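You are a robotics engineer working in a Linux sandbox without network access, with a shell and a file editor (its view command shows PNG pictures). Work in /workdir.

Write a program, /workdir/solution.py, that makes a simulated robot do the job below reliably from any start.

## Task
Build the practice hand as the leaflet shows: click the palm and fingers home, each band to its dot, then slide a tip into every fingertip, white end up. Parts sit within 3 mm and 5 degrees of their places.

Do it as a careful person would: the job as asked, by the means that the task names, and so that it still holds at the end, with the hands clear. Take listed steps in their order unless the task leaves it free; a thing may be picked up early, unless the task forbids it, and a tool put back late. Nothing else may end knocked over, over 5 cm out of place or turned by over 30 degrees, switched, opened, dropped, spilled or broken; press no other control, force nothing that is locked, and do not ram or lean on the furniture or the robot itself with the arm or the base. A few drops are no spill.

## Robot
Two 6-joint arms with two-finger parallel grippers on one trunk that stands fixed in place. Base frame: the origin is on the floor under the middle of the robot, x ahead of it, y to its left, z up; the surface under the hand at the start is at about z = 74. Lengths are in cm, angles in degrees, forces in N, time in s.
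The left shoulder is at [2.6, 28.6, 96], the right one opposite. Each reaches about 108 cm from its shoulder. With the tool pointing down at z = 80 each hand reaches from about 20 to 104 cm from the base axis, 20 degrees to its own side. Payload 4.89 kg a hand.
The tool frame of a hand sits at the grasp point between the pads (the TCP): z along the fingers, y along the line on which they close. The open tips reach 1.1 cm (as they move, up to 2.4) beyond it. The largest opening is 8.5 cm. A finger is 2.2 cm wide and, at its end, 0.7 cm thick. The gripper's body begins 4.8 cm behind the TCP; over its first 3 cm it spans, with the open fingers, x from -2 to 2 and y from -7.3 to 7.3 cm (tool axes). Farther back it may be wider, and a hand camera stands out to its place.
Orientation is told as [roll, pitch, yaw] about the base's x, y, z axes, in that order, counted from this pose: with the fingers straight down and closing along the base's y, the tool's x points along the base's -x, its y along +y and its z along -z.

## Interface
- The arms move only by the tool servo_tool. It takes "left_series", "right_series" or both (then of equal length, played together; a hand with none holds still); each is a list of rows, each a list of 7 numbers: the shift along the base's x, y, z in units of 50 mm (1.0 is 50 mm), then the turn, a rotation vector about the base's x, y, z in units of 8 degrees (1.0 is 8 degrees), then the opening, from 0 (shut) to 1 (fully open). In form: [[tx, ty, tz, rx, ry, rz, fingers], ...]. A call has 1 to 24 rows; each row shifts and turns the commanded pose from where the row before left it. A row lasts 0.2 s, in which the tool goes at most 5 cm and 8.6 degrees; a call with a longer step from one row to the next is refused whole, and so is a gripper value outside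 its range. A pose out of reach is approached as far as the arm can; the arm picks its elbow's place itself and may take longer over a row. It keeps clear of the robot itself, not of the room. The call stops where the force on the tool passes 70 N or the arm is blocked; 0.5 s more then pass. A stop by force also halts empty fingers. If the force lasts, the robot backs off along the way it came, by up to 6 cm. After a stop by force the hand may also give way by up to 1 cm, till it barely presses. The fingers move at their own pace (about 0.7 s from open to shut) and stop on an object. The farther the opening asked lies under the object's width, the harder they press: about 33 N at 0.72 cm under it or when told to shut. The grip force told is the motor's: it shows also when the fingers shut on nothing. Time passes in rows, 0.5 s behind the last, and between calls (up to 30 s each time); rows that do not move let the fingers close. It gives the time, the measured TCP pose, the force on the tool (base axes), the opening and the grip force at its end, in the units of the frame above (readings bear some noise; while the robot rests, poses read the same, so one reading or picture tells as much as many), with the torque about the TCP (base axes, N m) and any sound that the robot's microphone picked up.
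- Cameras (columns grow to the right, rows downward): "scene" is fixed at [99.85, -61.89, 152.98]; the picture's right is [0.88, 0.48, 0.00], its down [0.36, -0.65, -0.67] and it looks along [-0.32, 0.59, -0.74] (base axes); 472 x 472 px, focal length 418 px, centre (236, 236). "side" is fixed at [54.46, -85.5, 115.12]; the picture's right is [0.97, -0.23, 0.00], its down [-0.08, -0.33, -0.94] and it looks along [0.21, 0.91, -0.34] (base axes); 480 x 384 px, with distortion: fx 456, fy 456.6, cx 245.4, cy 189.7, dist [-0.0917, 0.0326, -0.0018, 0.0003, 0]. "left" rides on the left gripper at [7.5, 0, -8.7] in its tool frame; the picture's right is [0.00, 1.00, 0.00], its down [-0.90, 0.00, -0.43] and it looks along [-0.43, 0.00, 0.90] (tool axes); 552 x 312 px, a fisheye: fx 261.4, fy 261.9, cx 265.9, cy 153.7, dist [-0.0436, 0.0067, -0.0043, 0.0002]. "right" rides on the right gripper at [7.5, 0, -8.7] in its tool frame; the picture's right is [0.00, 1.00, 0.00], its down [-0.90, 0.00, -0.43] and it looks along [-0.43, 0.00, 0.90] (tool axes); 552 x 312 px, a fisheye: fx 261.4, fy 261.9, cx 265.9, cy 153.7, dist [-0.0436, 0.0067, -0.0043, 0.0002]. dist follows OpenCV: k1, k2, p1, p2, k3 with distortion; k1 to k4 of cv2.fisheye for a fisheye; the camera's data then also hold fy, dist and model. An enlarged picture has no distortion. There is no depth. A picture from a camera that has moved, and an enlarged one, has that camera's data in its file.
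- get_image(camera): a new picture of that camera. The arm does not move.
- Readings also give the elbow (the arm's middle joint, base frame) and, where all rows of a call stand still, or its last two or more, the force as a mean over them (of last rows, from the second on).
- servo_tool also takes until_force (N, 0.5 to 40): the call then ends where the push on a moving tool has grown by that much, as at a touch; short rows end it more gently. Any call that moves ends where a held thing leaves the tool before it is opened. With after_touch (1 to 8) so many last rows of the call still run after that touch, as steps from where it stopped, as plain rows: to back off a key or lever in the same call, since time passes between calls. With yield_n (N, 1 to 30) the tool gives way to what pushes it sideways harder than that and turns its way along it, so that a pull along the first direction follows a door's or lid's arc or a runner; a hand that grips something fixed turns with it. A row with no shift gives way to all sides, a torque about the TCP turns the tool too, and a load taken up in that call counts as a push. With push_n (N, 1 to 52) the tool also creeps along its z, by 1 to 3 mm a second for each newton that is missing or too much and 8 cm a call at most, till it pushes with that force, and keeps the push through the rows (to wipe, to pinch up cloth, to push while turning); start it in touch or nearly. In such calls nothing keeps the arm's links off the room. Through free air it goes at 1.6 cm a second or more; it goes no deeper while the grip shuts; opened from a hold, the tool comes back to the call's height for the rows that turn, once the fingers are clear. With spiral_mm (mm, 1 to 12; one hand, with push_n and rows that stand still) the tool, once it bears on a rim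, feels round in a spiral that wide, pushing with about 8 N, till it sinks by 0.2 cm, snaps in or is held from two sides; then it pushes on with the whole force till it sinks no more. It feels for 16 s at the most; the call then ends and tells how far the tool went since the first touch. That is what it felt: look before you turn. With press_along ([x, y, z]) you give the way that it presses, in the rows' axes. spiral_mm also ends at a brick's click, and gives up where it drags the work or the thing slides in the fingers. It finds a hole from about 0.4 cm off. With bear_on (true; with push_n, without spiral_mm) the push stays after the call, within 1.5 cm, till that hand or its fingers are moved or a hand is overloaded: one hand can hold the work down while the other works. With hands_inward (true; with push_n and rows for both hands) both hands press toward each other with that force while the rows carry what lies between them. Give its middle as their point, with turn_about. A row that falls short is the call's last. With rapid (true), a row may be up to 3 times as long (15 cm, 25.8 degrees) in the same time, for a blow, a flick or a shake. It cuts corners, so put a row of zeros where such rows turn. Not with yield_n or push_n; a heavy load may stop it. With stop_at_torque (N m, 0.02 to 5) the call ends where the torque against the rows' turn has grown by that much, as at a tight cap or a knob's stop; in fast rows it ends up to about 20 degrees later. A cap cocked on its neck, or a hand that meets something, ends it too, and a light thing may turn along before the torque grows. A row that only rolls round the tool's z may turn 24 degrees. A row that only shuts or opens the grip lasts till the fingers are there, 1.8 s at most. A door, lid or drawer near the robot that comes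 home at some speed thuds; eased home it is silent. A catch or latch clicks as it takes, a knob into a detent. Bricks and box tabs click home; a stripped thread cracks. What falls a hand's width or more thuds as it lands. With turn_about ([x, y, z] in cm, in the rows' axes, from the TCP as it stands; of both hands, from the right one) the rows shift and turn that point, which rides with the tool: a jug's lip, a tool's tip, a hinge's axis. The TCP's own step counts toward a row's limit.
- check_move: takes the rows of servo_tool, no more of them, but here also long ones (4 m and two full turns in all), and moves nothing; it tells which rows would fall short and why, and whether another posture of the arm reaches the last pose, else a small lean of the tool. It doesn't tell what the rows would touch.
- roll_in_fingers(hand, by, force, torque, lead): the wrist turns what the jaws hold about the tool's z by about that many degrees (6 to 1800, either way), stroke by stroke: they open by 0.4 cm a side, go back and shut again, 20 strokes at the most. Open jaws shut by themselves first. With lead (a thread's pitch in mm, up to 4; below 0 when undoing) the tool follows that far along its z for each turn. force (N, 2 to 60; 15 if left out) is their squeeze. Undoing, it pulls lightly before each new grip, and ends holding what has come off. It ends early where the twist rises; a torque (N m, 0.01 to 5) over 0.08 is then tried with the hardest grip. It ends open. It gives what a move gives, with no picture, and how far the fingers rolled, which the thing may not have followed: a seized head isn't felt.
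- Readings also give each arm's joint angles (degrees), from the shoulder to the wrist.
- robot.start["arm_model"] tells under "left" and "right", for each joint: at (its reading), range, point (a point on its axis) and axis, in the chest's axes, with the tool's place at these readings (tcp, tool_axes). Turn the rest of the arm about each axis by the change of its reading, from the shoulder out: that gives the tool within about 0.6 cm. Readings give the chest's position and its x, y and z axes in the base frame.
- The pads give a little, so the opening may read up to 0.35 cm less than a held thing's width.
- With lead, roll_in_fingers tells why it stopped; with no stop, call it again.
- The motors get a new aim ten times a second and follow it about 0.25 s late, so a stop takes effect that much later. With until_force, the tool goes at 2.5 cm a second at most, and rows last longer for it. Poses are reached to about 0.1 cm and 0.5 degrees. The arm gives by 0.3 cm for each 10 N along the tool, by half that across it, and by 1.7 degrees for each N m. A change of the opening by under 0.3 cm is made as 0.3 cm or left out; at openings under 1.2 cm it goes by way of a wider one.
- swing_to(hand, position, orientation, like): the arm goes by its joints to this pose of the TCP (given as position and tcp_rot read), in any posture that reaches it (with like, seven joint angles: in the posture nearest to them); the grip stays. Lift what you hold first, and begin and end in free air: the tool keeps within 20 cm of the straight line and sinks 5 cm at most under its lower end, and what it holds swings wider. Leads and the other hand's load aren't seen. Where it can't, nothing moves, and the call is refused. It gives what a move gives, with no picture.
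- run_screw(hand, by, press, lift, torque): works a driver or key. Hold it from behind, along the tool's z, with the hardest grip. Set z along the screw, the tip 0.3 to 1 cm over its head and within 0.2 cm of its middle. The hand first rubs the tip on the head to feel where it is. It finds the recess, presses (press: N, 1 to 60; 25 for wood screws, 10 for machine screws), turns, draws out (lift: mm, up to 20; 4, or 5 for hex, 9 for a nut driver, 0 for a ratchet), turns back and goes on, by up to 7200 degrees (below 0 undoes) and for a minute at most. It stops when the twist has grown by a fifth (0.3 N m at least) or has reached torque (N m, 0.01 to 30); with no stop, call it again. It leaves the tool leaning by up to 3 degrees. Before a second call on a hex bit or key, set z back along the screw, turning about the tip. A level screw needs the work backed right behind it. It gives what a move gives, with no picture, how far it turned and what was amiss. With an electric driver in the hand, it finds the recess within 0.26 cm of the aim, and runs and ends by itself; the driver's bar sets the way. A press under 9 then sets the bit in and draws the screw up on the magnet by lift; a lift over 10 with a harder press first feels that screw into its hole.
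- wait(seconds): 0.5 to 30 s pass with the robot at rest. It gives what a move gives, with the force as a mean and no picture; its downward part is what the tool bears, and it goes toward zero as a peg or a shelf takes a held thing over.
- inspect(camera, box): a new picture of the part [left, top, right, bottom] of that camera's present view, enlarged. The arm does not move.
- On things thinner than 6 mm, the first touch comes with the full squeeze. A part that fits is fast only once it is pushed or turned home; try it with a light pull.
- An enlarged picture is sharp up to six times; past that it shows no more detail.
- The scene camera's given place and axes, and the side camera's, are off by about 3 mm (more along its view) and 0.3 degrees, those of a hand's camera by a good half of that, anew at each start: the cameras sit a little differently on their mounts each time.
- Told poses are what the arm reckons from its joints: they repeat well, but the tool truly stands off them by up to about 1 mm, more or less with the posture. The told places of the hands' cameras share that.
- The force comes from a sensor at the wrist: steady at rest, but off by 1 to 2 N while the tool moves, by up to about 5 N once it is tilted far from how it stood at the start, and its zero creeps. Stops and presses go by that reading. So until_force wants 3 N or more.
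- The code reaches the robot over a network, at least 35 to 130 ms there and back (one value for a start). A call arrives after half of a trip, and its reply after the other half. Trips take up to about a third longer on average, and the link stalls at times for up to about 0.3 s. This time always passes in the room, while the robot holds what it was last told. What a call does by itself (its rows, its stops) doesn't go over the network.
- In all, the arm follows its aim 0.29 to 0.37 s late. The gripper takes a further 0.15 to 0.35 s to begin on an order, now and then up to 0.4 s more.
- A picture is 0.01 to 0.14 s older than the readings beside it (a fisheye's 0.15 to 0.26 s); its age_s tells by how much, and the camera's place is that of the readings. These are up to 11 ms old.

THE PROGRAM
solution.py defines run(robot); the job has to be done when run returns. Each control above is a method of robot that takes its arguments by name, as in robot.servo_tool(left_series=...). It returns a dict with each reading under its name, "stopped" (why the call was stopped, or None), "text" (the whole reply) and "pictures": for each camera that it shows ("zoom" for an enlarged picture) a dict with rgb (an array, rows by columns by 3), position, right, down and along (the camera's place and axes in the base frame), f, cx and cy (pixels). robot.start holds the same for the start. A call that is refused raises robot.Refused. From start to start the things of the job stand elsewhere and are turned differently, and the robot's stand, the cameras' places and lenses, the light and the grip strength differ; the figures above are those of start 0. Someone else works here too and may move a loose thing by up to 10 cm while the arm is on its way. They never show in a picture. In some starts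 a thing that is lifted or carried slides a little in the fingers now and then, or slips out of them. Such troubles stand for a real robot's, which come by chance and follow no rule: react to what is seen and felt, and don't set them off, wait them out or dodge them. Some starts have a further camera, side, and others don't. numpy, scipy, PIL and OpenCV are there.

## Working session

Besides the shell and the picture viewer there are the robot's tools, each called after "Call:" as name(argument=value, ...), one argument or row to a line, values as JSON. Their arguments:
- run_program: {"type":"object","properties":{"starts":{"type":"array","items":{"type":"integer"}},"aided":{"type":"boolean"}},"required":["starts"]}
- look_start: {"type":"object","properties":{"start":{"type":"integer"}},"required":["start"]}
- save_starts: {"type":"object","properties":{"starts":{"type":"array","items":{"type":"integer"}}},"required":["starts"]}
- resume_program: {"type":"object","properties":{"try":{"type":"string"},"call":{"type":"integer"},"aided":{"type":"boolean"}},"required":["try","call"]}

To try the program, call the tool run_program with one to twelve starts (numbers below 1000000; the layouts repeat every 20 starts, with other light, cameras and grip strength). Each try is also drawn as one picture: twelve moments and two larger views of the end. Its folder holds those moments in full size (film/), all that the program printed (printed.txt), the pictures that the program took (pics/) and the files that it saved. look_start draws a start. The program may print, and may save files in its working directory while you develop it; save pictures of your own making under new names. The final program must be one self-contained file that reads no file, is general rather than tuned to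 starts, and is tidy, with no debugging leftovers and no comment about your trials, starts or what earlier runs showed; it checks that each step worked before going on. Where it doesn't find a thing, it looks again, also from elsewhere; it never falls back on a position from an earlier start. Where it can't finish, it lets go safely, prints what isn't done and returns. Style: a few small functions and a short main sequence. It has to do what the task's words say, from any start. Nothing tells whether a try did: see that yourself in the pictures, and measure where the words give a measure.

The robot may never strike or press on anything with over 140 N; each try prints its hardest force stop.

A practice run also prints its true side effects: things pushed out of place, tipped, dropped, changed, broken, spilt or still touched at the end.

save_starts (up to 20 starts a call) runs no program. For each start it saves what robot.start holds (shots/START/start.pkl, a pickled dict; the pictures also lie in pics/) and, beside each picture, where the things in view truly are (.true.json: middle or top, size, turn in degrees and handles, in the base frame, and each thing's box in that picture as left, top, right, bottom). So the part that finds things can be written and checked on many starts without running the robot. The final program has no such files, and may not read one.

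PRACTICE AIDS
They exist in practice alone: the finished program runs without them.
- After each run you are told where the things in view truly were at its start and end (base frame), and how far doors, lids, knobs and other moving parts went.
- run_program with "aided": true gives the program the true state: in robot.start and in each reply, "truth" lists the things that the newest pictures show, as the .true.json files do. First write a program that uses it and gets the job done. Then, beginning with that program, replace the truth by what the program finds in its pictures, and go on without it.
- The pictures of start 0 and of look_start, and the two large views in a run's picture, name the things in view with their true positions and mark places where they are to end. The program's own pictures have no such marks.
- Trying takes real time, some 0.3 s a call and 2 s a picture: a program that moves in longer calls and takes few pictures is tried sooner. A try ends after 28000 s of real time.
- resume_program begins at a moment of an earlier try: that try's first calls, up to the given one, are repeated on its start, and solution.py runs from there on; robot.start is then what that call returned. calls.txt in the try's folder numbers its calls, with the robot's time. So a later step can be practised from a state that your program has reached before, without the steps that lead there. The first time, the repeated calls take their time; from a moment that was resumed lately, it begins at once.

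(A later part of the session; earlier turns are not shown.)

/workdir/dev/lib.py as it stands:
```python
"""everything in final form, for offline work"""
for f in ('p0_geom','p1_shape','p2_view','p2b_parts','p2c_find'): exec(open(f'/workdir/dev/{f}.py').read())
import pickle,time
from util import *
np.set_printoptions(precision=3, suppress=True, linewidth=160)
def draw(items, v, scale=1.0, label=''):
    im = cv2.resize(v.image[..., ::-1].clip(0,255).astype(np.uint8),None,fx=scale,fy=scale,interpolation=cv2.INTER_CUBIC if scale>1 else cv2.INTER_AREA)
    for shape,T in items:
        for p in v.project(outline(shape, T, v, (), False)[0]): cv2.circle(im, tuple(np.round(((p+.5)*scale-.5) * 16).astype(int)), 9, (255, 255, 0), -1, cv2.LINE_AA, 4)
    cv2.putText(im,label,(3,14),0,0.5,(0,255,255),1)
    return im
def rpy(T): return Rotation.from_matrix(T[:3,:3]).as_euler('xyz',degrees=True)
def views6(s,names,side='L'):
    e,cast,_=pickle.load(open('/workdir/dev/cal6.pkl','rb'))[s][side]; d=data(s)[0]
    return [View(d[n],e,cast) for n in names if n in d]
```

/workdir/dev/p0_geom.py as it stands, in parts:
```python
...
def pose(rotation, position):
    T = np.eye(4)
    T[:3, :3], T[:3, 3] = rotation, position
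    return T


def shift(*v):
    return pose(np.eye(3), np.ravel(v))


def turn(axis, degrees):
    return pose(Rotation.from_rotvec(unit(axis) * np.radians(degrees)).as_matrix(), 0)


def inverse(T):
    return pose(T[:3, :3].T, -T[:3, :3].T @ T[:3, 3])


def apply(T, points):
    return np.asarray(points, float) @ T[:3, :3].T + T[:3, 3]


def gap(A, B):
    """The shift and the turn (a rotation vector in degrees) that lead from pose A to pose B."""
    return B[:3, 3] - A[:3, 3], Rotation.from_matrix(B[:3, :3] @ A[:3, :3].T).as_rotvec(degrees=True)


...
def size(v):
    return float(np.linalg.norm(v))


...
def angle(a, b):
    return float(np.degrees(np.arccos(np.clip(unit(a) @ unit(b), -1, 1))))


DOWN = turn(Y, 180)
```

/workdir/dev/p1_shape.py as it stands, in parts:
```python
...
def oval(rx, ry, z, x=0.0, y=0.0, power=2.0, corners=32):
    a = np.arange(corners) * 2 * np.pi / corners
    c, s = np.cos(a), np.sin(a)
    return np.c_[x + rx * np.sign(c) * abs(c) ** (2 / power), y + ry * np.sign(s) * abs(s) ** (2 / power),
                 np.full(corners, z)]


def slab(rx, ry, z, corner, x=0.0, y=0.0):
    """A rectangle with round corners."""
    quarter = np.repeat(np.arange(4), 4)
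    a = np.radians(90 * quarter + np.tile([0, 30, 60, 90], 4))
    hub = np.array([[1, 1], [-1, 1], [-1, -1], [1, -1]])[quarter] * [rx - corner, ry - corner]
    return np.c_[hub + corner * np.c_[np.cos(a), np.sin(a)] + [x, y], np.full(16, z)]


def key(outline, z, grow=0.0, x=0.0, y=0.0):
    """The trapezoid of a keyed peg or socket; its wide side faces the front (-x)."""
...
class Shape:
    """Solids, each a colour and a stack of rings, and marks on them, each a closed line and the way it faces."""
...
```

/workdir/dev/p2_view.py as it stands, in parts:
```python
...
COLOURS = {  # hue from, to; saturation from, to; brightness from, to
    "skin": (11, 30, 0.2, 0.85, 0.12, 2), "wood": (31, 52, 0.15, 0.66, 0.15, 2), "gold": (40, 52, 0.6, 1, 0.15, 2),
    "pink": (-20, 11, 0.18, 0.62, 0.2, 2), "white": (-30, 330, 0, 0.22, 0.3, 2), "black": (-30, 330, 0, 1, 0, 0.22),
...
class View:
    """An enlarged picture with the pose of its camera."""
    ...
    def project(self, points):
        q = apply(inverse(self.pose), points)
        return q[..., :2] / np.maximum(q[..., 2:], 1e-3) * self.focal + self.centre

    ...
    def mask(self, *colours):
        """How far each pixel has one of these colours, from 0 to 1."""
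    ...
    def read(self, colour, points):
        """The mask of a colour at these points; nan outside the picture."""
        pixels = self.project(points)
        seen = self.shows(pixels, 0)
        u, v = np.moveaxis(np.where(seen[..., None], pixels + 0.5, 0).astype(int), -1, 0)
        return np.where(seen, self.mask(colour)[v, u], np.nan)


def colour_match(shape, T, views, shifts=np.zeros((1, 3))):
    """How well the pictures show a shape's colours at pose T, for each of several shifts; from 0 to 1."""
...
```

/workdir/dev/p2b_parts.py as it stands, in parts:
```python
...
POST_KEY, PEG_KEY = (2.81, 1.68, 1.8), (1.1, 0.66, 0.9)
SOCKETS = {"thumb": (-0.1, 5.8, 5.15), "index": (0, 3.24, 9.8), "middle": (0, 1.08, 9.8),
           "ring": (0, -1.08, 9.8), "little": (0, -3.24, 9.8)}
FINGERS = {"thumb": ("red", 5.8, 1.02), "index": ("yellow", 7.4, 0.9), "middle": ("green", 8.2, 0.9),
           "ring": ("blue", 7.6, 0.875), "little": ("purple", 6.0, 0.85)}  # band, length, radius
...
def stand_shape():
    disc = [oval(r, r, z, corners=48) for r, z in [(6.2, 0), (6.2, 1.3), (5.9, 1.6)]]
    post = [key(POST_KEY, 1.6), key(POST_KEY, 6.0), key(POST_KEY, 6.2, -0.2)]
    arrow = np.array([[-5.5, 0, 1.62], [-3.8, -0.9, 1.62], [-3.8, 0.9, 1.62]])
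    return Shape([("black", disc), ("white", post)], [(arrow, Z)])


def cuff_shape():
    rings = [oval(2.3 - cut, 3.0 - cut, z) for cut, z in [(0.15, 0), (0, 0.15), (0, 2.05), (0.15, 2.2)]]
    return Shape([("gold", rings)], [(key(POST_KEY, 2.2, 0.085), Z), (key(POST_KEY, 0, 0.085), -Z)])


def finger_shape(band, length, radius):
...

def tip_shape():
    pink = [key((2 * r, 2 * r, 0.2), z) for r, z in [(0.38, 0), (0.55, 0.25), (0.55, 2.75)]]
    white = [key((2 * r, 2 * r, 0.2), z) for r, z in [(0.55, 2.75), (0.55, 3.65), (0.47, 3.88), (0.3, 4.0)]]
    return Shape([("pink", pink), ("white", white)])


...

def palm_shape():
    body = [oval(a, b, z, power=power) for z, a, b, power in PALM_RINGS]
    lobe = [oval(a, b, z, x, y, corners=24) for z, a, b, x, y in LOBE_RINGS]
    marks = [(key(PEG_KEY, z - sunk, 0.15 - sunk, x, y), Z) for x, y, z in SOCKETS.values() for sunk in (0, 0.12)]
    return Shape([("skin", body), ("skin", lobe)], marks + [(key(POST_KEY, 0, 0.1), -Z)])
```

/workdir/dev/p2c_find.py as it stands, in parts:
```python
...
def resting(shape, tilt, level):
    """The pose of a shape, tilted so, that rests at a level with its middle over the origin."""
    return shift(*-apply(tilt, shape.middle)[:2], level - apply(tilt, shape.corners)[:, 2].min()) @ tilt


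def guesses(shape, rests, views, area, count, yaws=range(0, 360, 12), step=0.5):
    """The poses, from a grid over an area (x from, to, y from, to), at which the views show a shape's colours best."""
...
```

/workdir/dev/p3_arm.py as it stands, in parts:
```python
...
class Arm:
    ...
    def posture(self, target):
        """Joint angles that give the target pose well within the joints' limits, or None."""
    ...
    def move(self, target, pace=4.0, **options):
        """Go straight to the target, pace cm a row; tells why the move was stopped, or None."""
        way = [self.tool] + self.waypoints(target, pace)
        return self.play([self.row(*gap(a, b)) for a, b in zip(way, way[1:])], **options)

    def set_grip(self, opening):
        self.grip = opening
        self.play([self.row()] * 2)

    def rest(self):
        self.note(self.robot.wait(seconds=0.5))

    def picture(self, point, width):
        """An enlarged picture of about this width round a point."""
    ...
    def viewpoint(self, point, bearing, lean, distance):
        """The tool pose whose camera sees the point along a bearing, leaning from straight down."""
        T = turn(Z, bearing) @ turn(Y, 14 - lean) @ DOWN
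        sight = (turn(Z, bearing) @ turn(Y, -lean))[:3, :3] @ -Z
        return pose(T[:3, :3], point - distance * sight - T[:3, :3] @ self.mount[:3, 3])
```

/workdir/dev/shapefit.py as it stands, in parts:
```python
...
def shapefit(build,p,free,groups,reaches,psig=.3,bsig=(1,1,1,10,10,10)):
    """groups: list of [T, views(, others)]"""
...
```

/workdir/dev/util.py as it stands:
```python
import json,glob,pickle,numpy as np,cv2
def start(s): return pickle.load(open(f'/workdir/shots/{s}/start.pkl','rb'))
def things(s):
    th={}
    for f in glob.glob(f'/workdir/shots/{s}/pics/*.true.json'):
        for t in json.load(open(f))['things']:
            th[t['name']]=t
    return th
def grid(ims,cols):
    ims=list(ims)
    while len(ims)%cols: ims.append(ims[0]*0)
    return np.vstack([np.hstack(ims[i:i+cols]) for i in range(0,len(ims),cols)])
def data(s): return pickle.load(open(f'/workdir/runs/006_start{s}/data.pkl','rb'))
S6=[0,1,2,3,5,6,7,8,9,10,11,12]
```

View /workdir/v/a.png

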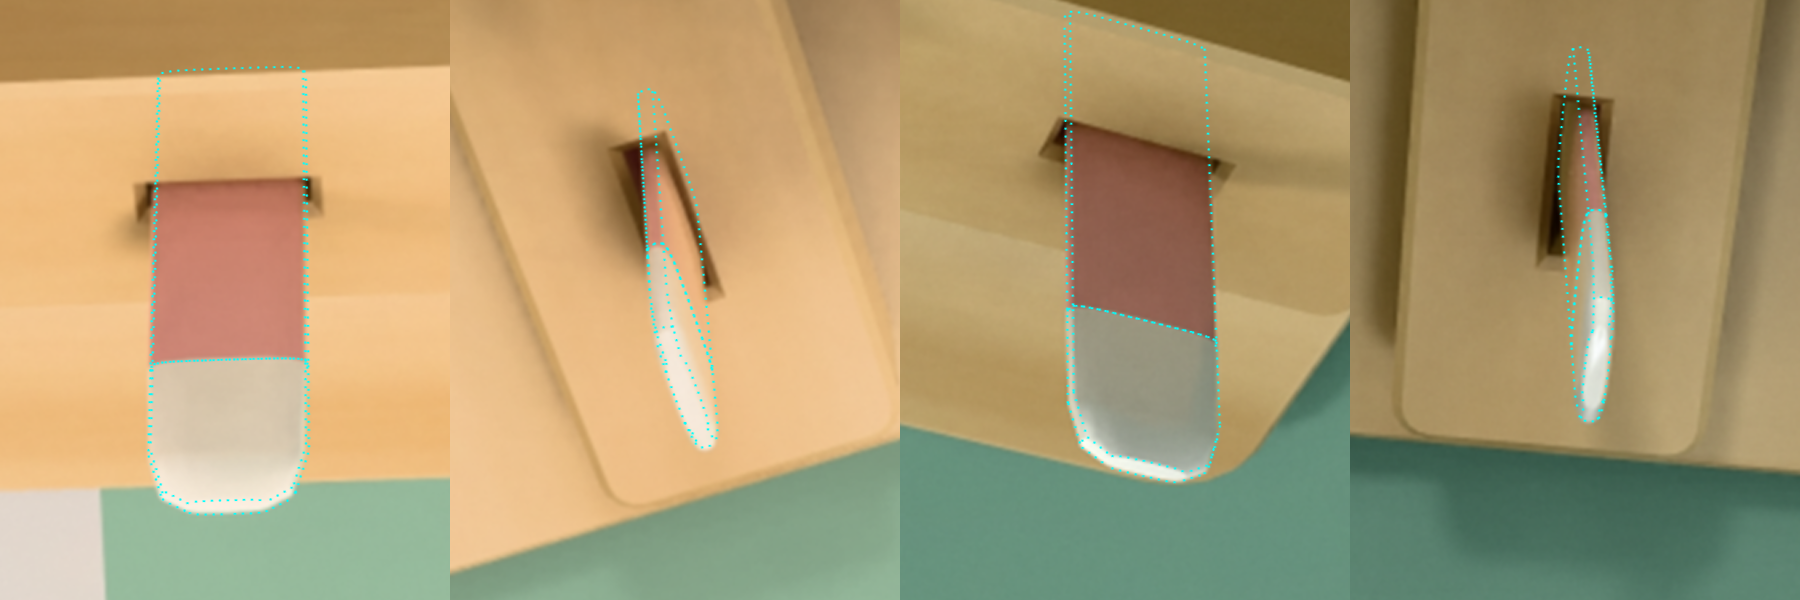

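```bash
cd /workdir/dev; python - <<'E'
s=open('p2b_parts.py').read()
s=s[:s.index('def tip_shape')]
s=s.replace('''SOCKETS = {"thumb": (-0.1, 5.8, 5.15), "index": (0, 3.24, 9.8), "middle": (0, 1.08, 9.8),
           "ring": (0, -1.08, 9.8), "little": (0, -3.24, 9.8)}''','''SOCKETS = {"thumb": (0, 5.8, 5.2), "index": (0, 3.3, 9.8), "middle": (0, 1.1, 9.8),
           "ring": (0, -1.1, 9.8), "little": (0, -3.3, 9.8)}''')
s+='''def palm_shape():
    body = [oval(rx, ry, z, power=power) for z, rx, ry, power in [
        (0, 1.9, 2.6, 2.2), (1.2, 1.9, 2.65, 2.2), (2.6, 1.85, 3.0, 2.3), (4.2, 1.75, 3.8, 2.6), (6.2, 1.6, 4.25, 3.0),
        (8.2, 1.45, 4.5, 3.6), (9.6, 1.28, 4.56, 4.5), (9.8, 1.1, 4.36, 4.6)]]
    lobe = [oval(rx, ry, z, y=y, corners=24) for z, rx, ry, y in [
        (1.2, 0.9, 0.65, 2.13), (2.4, 1.47, 1.67, 2.93), (3.65, 1.45, 1.95, 4.22), (4.64, 1.35, 1.68, 5.34), (5.2, 1.15, 1.15, 5.8)]]
    marks = [(key(PEG_KEY, z - sunk, 0.143 - sunk, x, y), Z) for x, y, z in SOCKETS.values() for sunk in (0, 0.12)]
    return Shape([("skin", body), ("skin", lobe)], marks + [(key(POST_KEY, 0, 0.235), -Z)])


def tip_shape():
    pink, white = ([oval(0.085, ry, z, power=4.7, corners=16) for z, ry in rings] for rings in
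                   ([(0, 0.55), (2.8, 0.55)], [(2.8, 0.55), (3.54, 0.55), (3.89, 0.455), (4, 0.27)]))
    return Shape([("pink", pink), ("white", white)])


def board_shape(depth, rack, extras=()):
    """A parts board with its rack (x, half depth, height) and whatever else stands on it."""
    x, half, height = rack
    solids = [[slab(depth / 2, 13, z, 0.8) for z in (0, 0.8)], [slab(half, 12.2, z, 0.3, x) for z in (0.8, height)], *extras]
    return Shape([("wood", rings) for rings in solids])


SHAPES = {"stand": stand_shape(), "cuff": cuff_shape(), "palm": palm_shape(), "tip": tip_shape(),
          "left board": board_shape(19.95, (-5.48, 1.6, 2.37), [[key((2.7, 1.62, 1.73), z, g, 5, -4) for z, g in [(0.8, 0), (2.4, 0), (2.6, -0.2)]]]),
          "right board": board_shape(10.95, (0, 1.2, 2.17)), **{name: finger_shape(*sizes) for name, sizes in FINGERS.items()}}
'''
open('p2b_parts.py','w').write(s)
E
cat > t_find.py <<'E'
from lib import *
ims=[]
UP=np.eye(4)
def best(sh,V,G,rolls=(0,),others=()):
    R=[]
    for sc,T in G:
        T,_=fit(sh,T,V,COARSE,spread=(1,15),by_colour=True,others=others)
        for r in rolls:
            T2,q=fit(sh,T@turn(Z,r),V,FINE,others=others); R.append((q*colour_match(sh,T2,V)[0],q,sc,T2))
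    return sorted(R,key=lambda r:-r[0])
for s in S6:
    th=data(s)[1]; S=th['hand stand']['centre']; area=(S[0]-23,S[0]+20,S[1]+8,S[1]+55); line=f'{s}'
    W=views6(s,['survey','wide']); t=time.time()
    sh=SHAPES['left board']; G=guesses(sh,[shift(0,0,74)],W,area,2,yaws=range(-40,41,8),step=1); R=best(sh,W,G); B=R[0][3]
    c=th['left practice hand parts board']; print(s,'board',np.round([r[:3] for r in R],2).tolist(),B[:3,3]-c['centre'],rpy(B)-[0,0,c['yaw']+90],round(time.time()-t,1))
    for n,tn,tilts,rolls in (('cuff','gold wrist cuff',[UP],(0,180)),('thumb','practice thumb',[turn(Y,90)],range(0,360,30)),('palm','practice palm',[UP,turn(Y,90),turn(Y,-90)],(0,))):
        sh=SHAPES[n]; t=time.time(); G=guesses(sh,[resting(sh,x,74.3) for x in tilts],W[:1],area,3); c=np.array(th[tn]['centre'])
        e=[round(size(apply(T,sh.middle)-c),1) for _,T in G]; 
        if n=='palm': print('   ',n,e,np.round([g[0] for g in G],2)); continue
        V=views6(s,[n+str(k) for k in range(3)]); m=apply(G[0][1],sh.middle)
        G2=guesses(sh,[resting(sh,x,74.3) for x in tilts],V,(m[0]-4,m[0]+4,m[1]-4,m[1]+4),1); R=best(sh,V,G2,rolls); T=R[0][3]
        alt=[r[0] for r in R if size(gap(r[3],T)[1])>15]
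        print('   ',n,e,np.round([g[0] for g in G],2),'|',np.round(R[0][:3],2),round(alt[0],2),apply(T,sh.middle)-c,round(angle(T[:3,2],Z),1),th[tn]['tilt'],round(time.time()-t,1))
        ims.append(draw([(sh,T)],V[0],.5,str(s)))
cv2.imwrite('../v/a.png',grid(ims,6))
E
python t_find.py
```

```text
0 board [[0.55, 0.76, 0.78], [0.17, 0.22, 0.76]] [-0.035  0.059 -1.458] [-0.179 -0.319  0.474] 0.1
    cuff [0.5, 0.7, 1.3] [0.78 0.78 0.78] | [0.64 0.94 0.73] 0.57 [-0.096  0.029  0.003] 0.1 0 0.1
    thumb [0.4, 0.8, 0.7] [0.66 0.58 0.48] | [0.64 0.83 0.6 ] 0.55 [-0.065 -0.027 -0.036] 90.6 90 0.6
    palm [3.5, 1.1, 2.4] [0.91 0.9  0.89]
1 board [[0.18, 0.21, 0.88], [0.1, 0.13, 0.81]] [-1.406  1.535 -1.358] [-4.472  6.053  8.308] 0.1
    cuff [1.6, 1.6, 1.5] [0.66 0.66 0.66] | [0.09 0.13 0.64] 0.08 [-0.407  0.545  0.535] 23.6 11 0.1
    thumb [0.5, 1.3, 4.5] [0.74 0.46 0.4 ] | [0.51 0.81 0.59] 0.43 [ 0.003 -0.031 -0.066] 90.7 90 0.5
    palm [2.4, 0.2, 3.2] [0.92 0.92 0.91]
2 board [[0.5, 0.71, 0.71], [0.15, 0.24, 0.7]] [ 0.094  0.071 -1.409] [ 0.14  -0.262  0.234] 0.1
    cuff [1.8, 1.4, 1.8] [0.67 0.66 0.65] | [0.09 0.15 0.56] 0.08 [-0.349  1.025 -0.828] 13.2 0 0.1
    thumb [0.9, 0.9, 0.9] [0.57 0.45 0.37] | [0.56 0.81 0.49] 0.47 [ 0.113  0.012 -0.056] 90.6 90 0.5
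    palm [0.4, 2.2, 3.1] [0.96 0.95 0.92]
3 board [[0.51, 0.73, 0.75], [0.12, 0.18, 0.7]] [-0.023 -0.119 -1.501] [ 0.083 -0.141 -0.017] 0.1
    cuff [0.3, 0.6, 0.7] [0.84 0.82 0.8 ] | [0.74 0.93 0.76] 0.65 [ 0.014 -0.06  -0.108] 0.1 0 0.1
    thumb [0.6, 0.6, 0.9] [0.71 0.48 0.33] | [0.65 0.9  0.6 ] 0.57 [ 0.002 -0.039 -0.13 ] 90.8 90 0.5
    palm [1.7, 0.7, 0.5] [0.88 0.86 0.7 ]
5 board [[0.46, 0.69, 0.74], [0.13, 0.19, 0.7]] [ 0.064  0.381 -1.396] [ 0.694 -0.175  0.078] 0.1
    cuff [2.1, 2.1, 1.7] [0.6  0.59 0.58] | [0.64 0.91 0.61] 0.53 [ 0.01   0.054 -0.013] 0.1 0 0.1
    thumb [0.4, 0.7, 0.4] [0.73 0.56 0.52] | [0.65 0.81 0.66] 0.54 [0.011 0.049 0.01 ] 90.6 90 0.5
    palm [4.1, 2.9, 3.5] [0.97 0.96 0.95]
6 board [[0.57, 0.75, 0.86], [0.11, 0.14, 0.8]] [-0.198 -0.036 -1.387] [-0.153 -0.155 -0.068] 0.1
    cuff [1.3, 1.8, 1.3] [0.65 0.62 0.62] | [0.56 0.91 0.59] 0.48 [-0.171 -0.107  0.054] 0.2 0 0.1
    thumb [0.5, 0.8, 29.8] [0.67 0.49 0.32] | [0.69 0.87 0.73] 0.61 [-0.151 -0.051  0.01 ] 90.3 90 0.5
    palm [1.0, 3.2, 2.8] [0.91 0.91 0.9 ]
7 board [[0.2, 0.25, 0.76], [0.18, 0.22, 0.81]] [ 0.82   0.265 -2.244] [ -1.974  -0.85  -20.987] 0.1
    cuff [1.7, 1.7, 1.7] [0.65 0.62 0.61] | [0.49 0.9  0.55] 0.43 [-0.036  0.003 -0.081] 0.0 0 0.1
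    thumb [0.4, 0.8, 0.4] [0.78 0.63 0.54] | [0.67 0.89 0.67] 0.59 [-0.088  0.029 -0.118] 91.0 90 0.5
    palm [0.4, 1.9, 3.4] [0.89 0.89 0.88]
8 board [[0.28, 0.33, 0.86], [0.2, 0.23, 0.86]] [ 0.56  -0.33  -0.666] [ 0.956  1.437 -3.731] 0.1
    cuff [0.6, 0.5, 0.8] [0.78 0.77 0.74] | [0.63 0.9  0.72] 0.55 [-0.028 -0.12  -0.066] 0.0 0 0.1
    thumb [0.5, 0.9, 26.5] [0.66 0.37 0.32] | [0.69 0.89 0.6 ] 0.56 [-0.066 -0.114 -0.066] 91.0 90 0.5
    palm [3.3, 0.9, 1.9] [0.91 0.9  0.9 ]
9 board [[0.27, 0.36, 0.74], [0.14, 0.2, 0.68]] [-0.14   3.129 -2.272] [ 0.222 -7.484 -0.354] 0.1
    cuff [1.5, 1.5, 1.5] [0.67 0.63 0.58] | [0.52 0.88 0.52] 0.44 [-0.028  0.116 -0.004] 0.1 0 0.1
    thumb [0.5, 0.5, 0.8] [0.74 0.46 0.4 ] | [0.56 0.83 0.55] 0.46 [-0.008  0.07  -0.042] 90.9 90 0.5
    palm [3.0, 1.5, 2.7] [0.91 0.9  0.9 ]
10 board [[0.25, 0.32, 0.8], [0.18, 0.22, 0.82]] [ 0.136  5.206 -0.662] [ 0.478  0.323 -1.76 ] 0.1
    cuff [0.4, 0.4, 0.4] [0.81 0.81 0.81] | [0.66 0.89 0.8 ] 0.61 [-0.023 -0.038 -0.044] 0.1 0 0.1
    thumb [0.6, 0.5, 2.1] [0.72 0.44 0.33] | [0.59 0.87 0.62] 0.54 [ 0.031 -0.023 -0.099] 90.6 90 0.5
    palm [3.9, 3.5, 0.5] [0.97 0.95 0.94]
11 board [[0.54, 0.68, 0.83], [0.11, 0.15, 0.82]] [ 0.13   0.017 -1.399] [ 0.137 -0.077  0.074] 0.1
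    cuff [2.0, 0.7, 1.1] [0.62 0.61 0.59] | [0.06 0.1  0.6 ] 0.06 [ 0.004  1.061 -0.789] 27.1 0 0.1
    thumb [0.7, 0.7, 0.4] [0.73 0.5  0.42] | [0.73 0.85 0.74] 0.61 [ 0.123 -0.015 -0.091] 90.5 90 0.5
    palm [2.9, 3.6, 1.3] [0.97 0.96 0.96]
12 board [[0.54, 0.68, 0.79], [0.15, 0.21, 0.73]] [-0.131  0.111 -0.886] [ 0.784 -0.461 -0.111] 0.1
    cuff [1.0, 1.0, 1.0] [0.74 0.72 0.72] | [0.47 0.82 0.56] 0.4 [-0.099 -0.08  -0.055] 0.2 0 0.1
    thumb [0.7, 0.5, 0.9] [0.72 0.54 0.44] | [0.74 0.86 0.74] 0.66 [-0.112 -0.093 -0.052] 90.5 90 0.5
    palm [3.0, 0.2, 2.5] [0.91 0.91 0.9 ]
```

View /workdir/v/a.png

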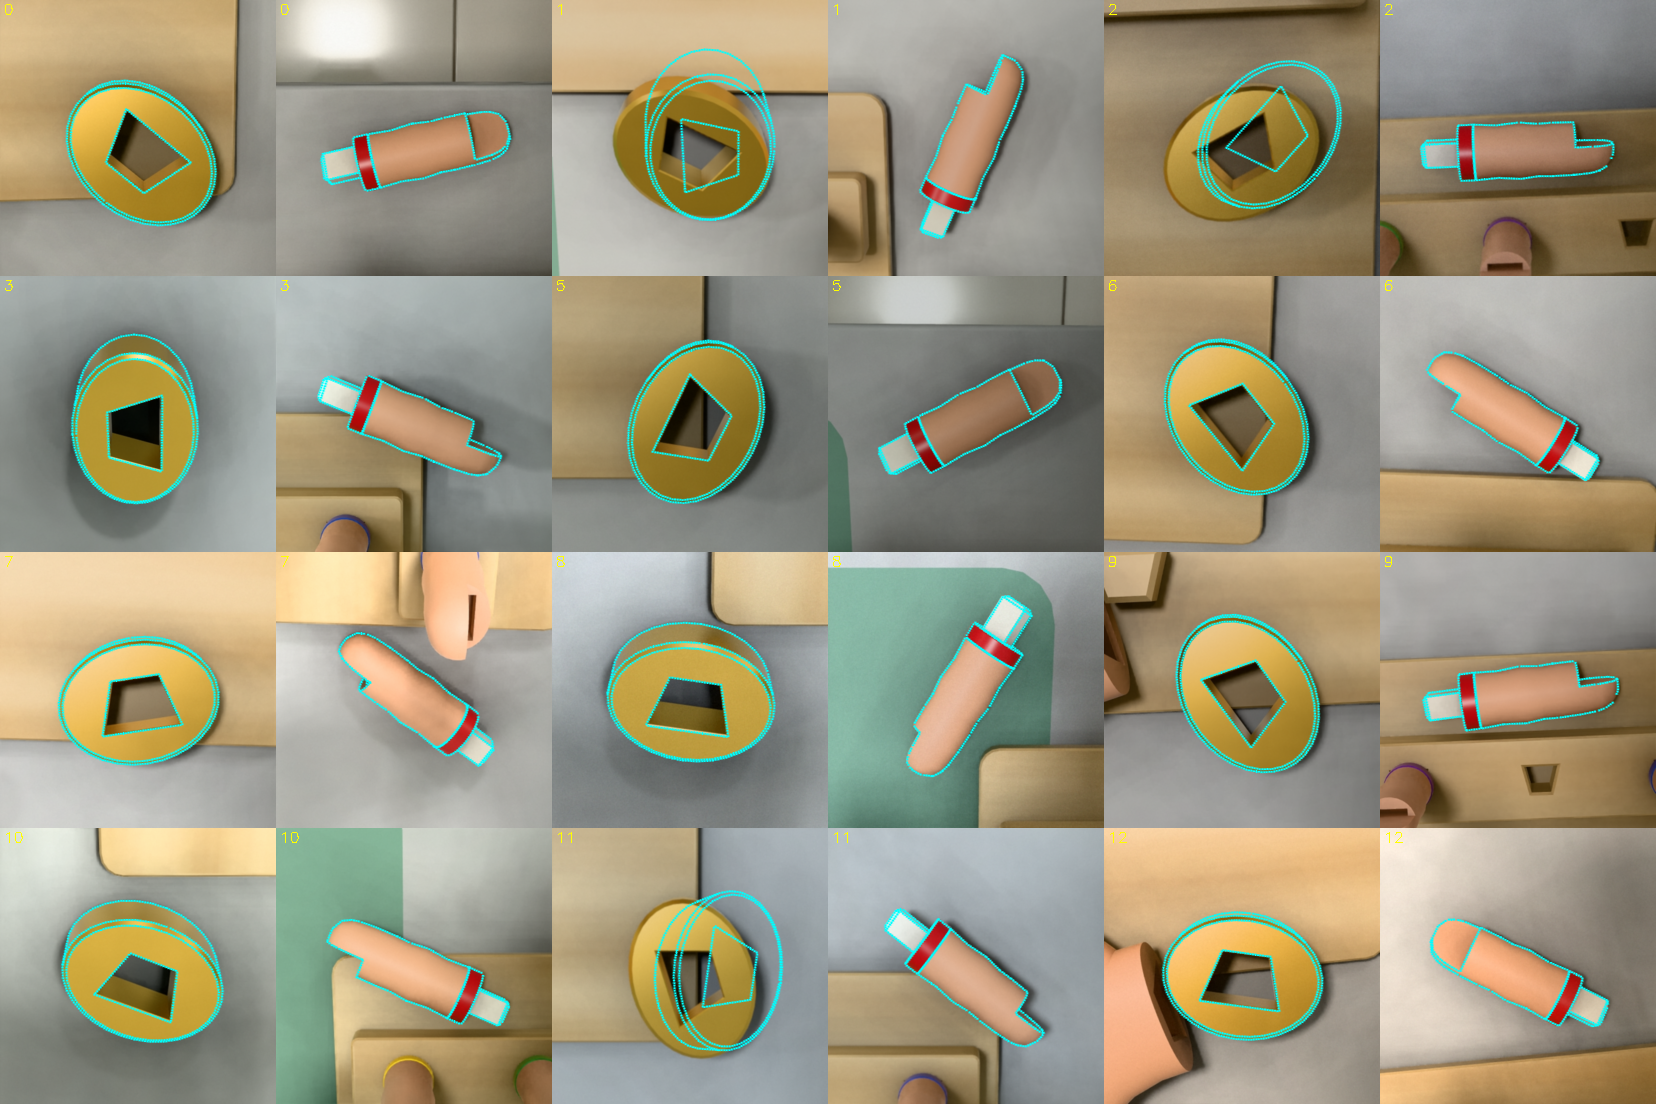

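```bash
cd /workdir/dev; cat > t_m.py <<'E'
from lib import *
ims=[]
for s in (1,2,11,5):
    for v in views6(s,['cuff0','cuff1']):
        h,sa,b=cv2.split(cv2.cvtColor(v.image/np.float32(255*v.cast),cv2.COLOR_RGB2HSV))
        ims.append(np.vstack([cv2.resize(i,(200,200),interpolation=cv2.INTER_AREA) for i in (v.image[...,::-1].astype(np.uint8),cv2.applyColorMap(((h-30)*12.75).clip(0,255).astype(np.uint8),cv2.COLORMAP_JET),cv2.applyColorMap(((sa-.3)*255/.7).clip(0,255).astype(np.uint8),cv2.COLORMAP_JET),cv2.cvtColor((v.mask('gold')*255).astype(np.uint8),cv2.COLOR_GRAY2BGR))]))
cv2.imwrite('../v/a.png',np.hstack(ims))
E
python t_m.py
```

```text
(no output)
```

View /workdir/v/a.png

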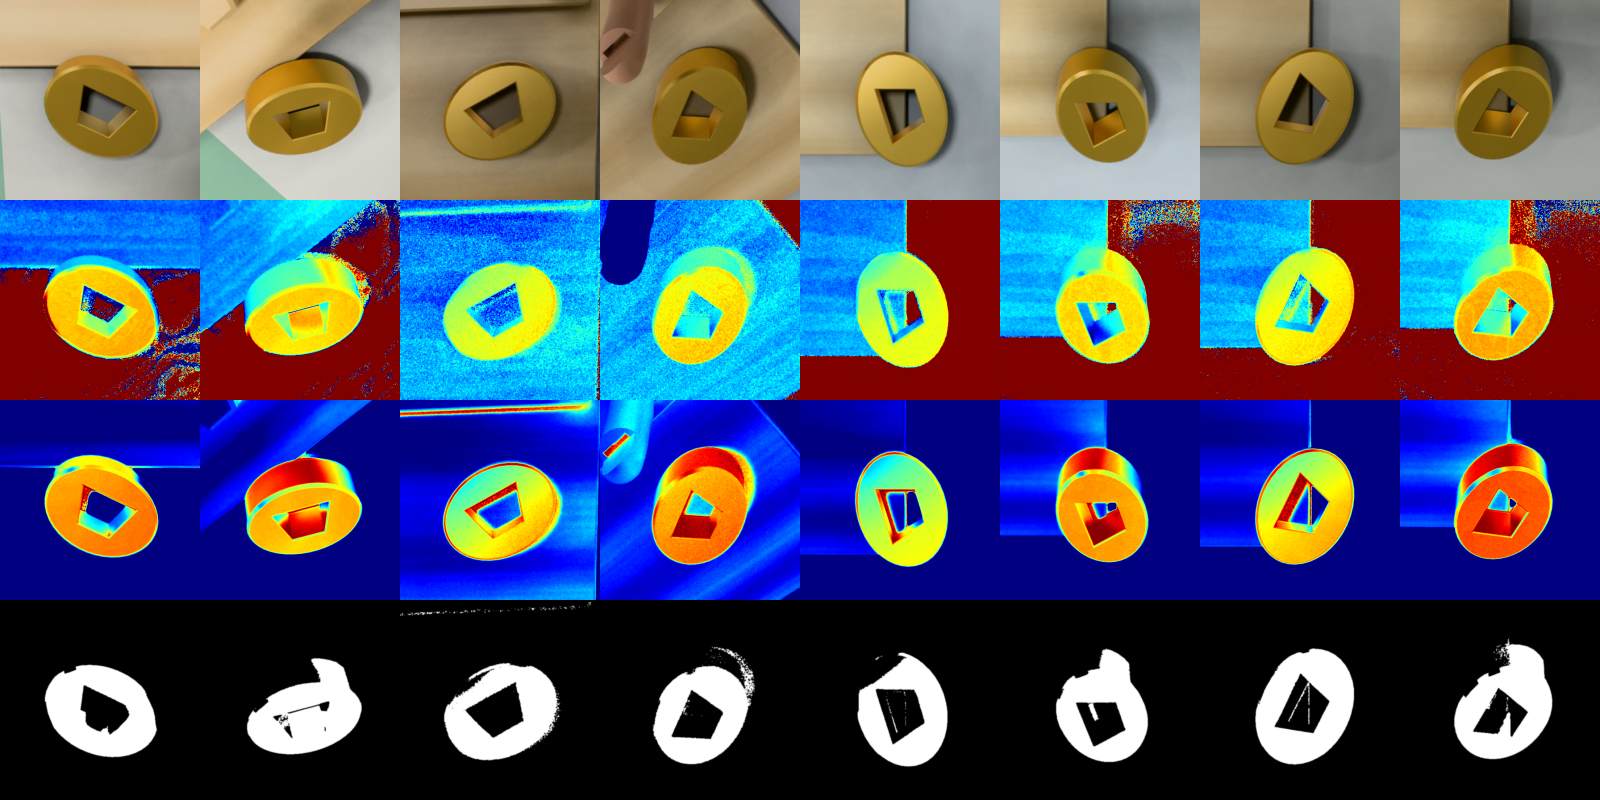

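```bash
cd /workdir/dev; sed -i 's/"gold": (40, 52, 0.6, 1, 0.15, 2)/"gold": (33, 52, 0.6, 1, 0.15, 2)/' p2_view.py
cat > e2.py <<'E'

import pickle
def run(robot):
    L, R = Arm(robot, 'left'), Arm(robot, 'right'); out={}
    L.move(pose(DOWN[:3,:3],[52,25,115]))
    base=pose((turn(X,80)@DOWN)[:3,:3],[62,-2,92])
    for name,roll,ws in (('face',90,(8.5,6,3,0.0)),('side',0,(8.5,3))):
        T=base@turn(Z,roll); print(name,R.posture(T)); print(R.move(T),gap(R.tool,T))
        P=apply(T,[0,0,-5.0])
        V=L.viewpoint(P,-90,10,30); print(L.posture(V),L.move(V),gap(L.tool,V))
        for w in ws:
            R.set_grip(w); R.rest(); L.rest(); print(w,R.opening)
            out[name,w]=dict(L.picture(P,22),tool=R.tool,opening=R.opening)
    pickle.dump(out,open('grip.pkl','wb'))
E
cat > mk.sh <<'E'
#!/bin/sh
cd /workdir/dev; cat p0_geom.py p1_shape.py p2_view.py p2b_parts.py p2c_find.py p3_arm.py "$@" > ../solution.py
E
chmod +x mk.sh; ./mk.sh e2.py
```

```text
(no output)
```

Call:
run_program(
  starts=[3],
  aided=true,
)

```text
start 3: the program ran to its end; ended at 37 s after 29 calls; force stops 0; side effects: none; picture: runs/007_start3/film.png
truly, at the start (base frame, cm): hand stand middle [73.3, 14.0, 77.1], turned -90.0 degrees; gold wrist cuff middle [89.8, 59.6, 75.1], turned -89.0 degrees; long french tip middle [66.3, -4.4, 77.0], turned -111.0 degrees; long french tip middle [64.6, -9.1, 77.0], turned -111.0 degrees; long french tip middle [62.9, -13.8, 77.0], turned -111.0 degrees; long french tip middle [61.1, -18.5, 77.0], turned -111.0 degrees; long french tip middle [59.2, -23.1, 77.0], turned -111.0 degrees; practice palm middle [72.2, 36.2, 79.7], turned -40.0 degrees; practice thumb middle [59.5, 55.7, 75.8], turned 66.0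 degrees; index finger middle [63.8, 33.2, 79.4], turned -90.0 degrees; middle finger middle [63.8, 38.2, 79.8], turned -90.0 degrees; ring finger middle [63.8, 53.2, 79.5], turned -90.0 degrees; little finger middle [63.8, 43.2, 78.7], turned -90.0 degrees; right practice hand parts board middle [62.8, -13.8, 75.1], turned -111.0 degrees; left practice hand parts board middle [69.3, 43.2, 75.3], turned -90.0 degrees
truly, at the end (base frame, cm): hand stand middle [73.3, 14.0, 77.1], turned -90.0 degrees; gold wrist cuff middle [89.8, 59.6, 75.1], turned -89.0 degrees; long french tip middle [66.3, -4.4, 77.0], turned -111.0 degrees; long french tip middle [64.6, -9.1, 77.0], turned -111.0 degrees; long french tip middle [62.9, -13.8, 77.0], turned -111.0 degrees; long french tip middle [61.1, -18.5, 77.0], turned -111.0 degrees; long french tip middle [59.2, -23.1, 77.0], turned -111.0 degrees; practice palm middle [72.2, 36.2, 79.7], turned -40.0 degrees; practice thumb middle [59.5, 55.7, 75.8], turned 66.0 degrees; index finger middle [63.8, 33.2, 79.4], turned -90.0 degrees; middle finger middle [63.8, 38.2, 79.8], turned -90.0 degrees; ring finger middle [63.8, 53.2, 79.5], turned -90.0 degrees; little finger middle [63.8, 43.2, 78.7], turned -90.0 degrees; right practice hand parts board middle [62.8, -13.8, 75.1], turned -111.0 degrees
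face None
None (array([-0.01,  0.07,  0.02]), array([0.19999995, 0.01753668, 0.09845037]))
[ 32.93895136  40.04417792  36.4028826   74.2751197   93.3544117
 -56.99141092] None (array([ 0.09      , -0.04872057, -0.02018052]), array([ 0.09991289, -0.09984971,  0.09311136]))
8.5 8.53
6 6.05
3 3.04
0.0 0.0
side None
None (array([ 0.03,  0.07, -0.01]), array([-0.0996505 , -0.10034863, -0.39991253]))
[ 32.93895136  40.04417792  36.4028826   74.2751197   93.3544117
 -56.99141092] None (array([-0.01      ,  0.03127943, -0.00018052]), array([ 2.51505834e-16, -9.97564050e-02, -6.97564737e-03]))
8.5 8.53
3 3.0
```

```bash
cd /workdir/dev; cat > t_g.py <<'E'
from lib import *
D=pickle.load(open('../runs/007_start3/grip.pkl','rb')); e,cast,_=pickle.load(open('cal6.pkl','rb'))[3]['L']; ims=[]
for (n,w),d in D.items():
    v=View(d,e,cast); S=26
    a,z=np.meshgrid((np.arange(20*S)+.5)/S-10,(np.arange(20*S)+.5)/S-16)
    # plane facing the camera through the near side of the fingers
    eye=apply(inverse(d['tool']),v.pose[:3,3])
    P=np.stack([0*a+np.sign(eye[0])*1.1,a,z],-1) if n=='face' else np.stack([a,0*a+np.sign(eye[1])*2,z],-1)
    uv=v.project(apply(d['tool'],P)).astype(np.float32); im=cv2.remap(d['rgb'][...,::-1].copy(),uv,None,cv2.INTER_CUBIC)
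    im=((im/255.)**.5*255).astype(np.uint8)
    for k in range(0,21,2):
        cv2.line(im,(k*S,0),(k*S,20*S),(0,200,255) if k!=10 else (0,0,255),1); cv2.line(im,(0,k*S),(20*S,k*S),(0,200,255) if k!=16 else (0,0,255),1)
        cv2.putText(im,str(k-10),(k*S+2,12),0,.4,(255,0,0)); cv2.putText(im,str(k-16),(2,k*S-2),0,.4,(255,0,0))
    cv2.putText(im,f'{n} {w}',(40,40),0,.6,(255,0,0)); ims.append(im); print(n,w,eye)
cv2.imwrite('../v/a.png',grid(ims,3))
E
python t_g.py
```

```text
face 8.5 [29.83   0.094 -4.957]
face 6 [29.828  0.094 -4.967]
face 3 [29.828  0.094 -4.967]
face 0.0 [29.828  0.094 -4.967]
side 8.5 [-0.029 29.815 -4.983]
side 3 [-0.029 29.815 -4.983]
```

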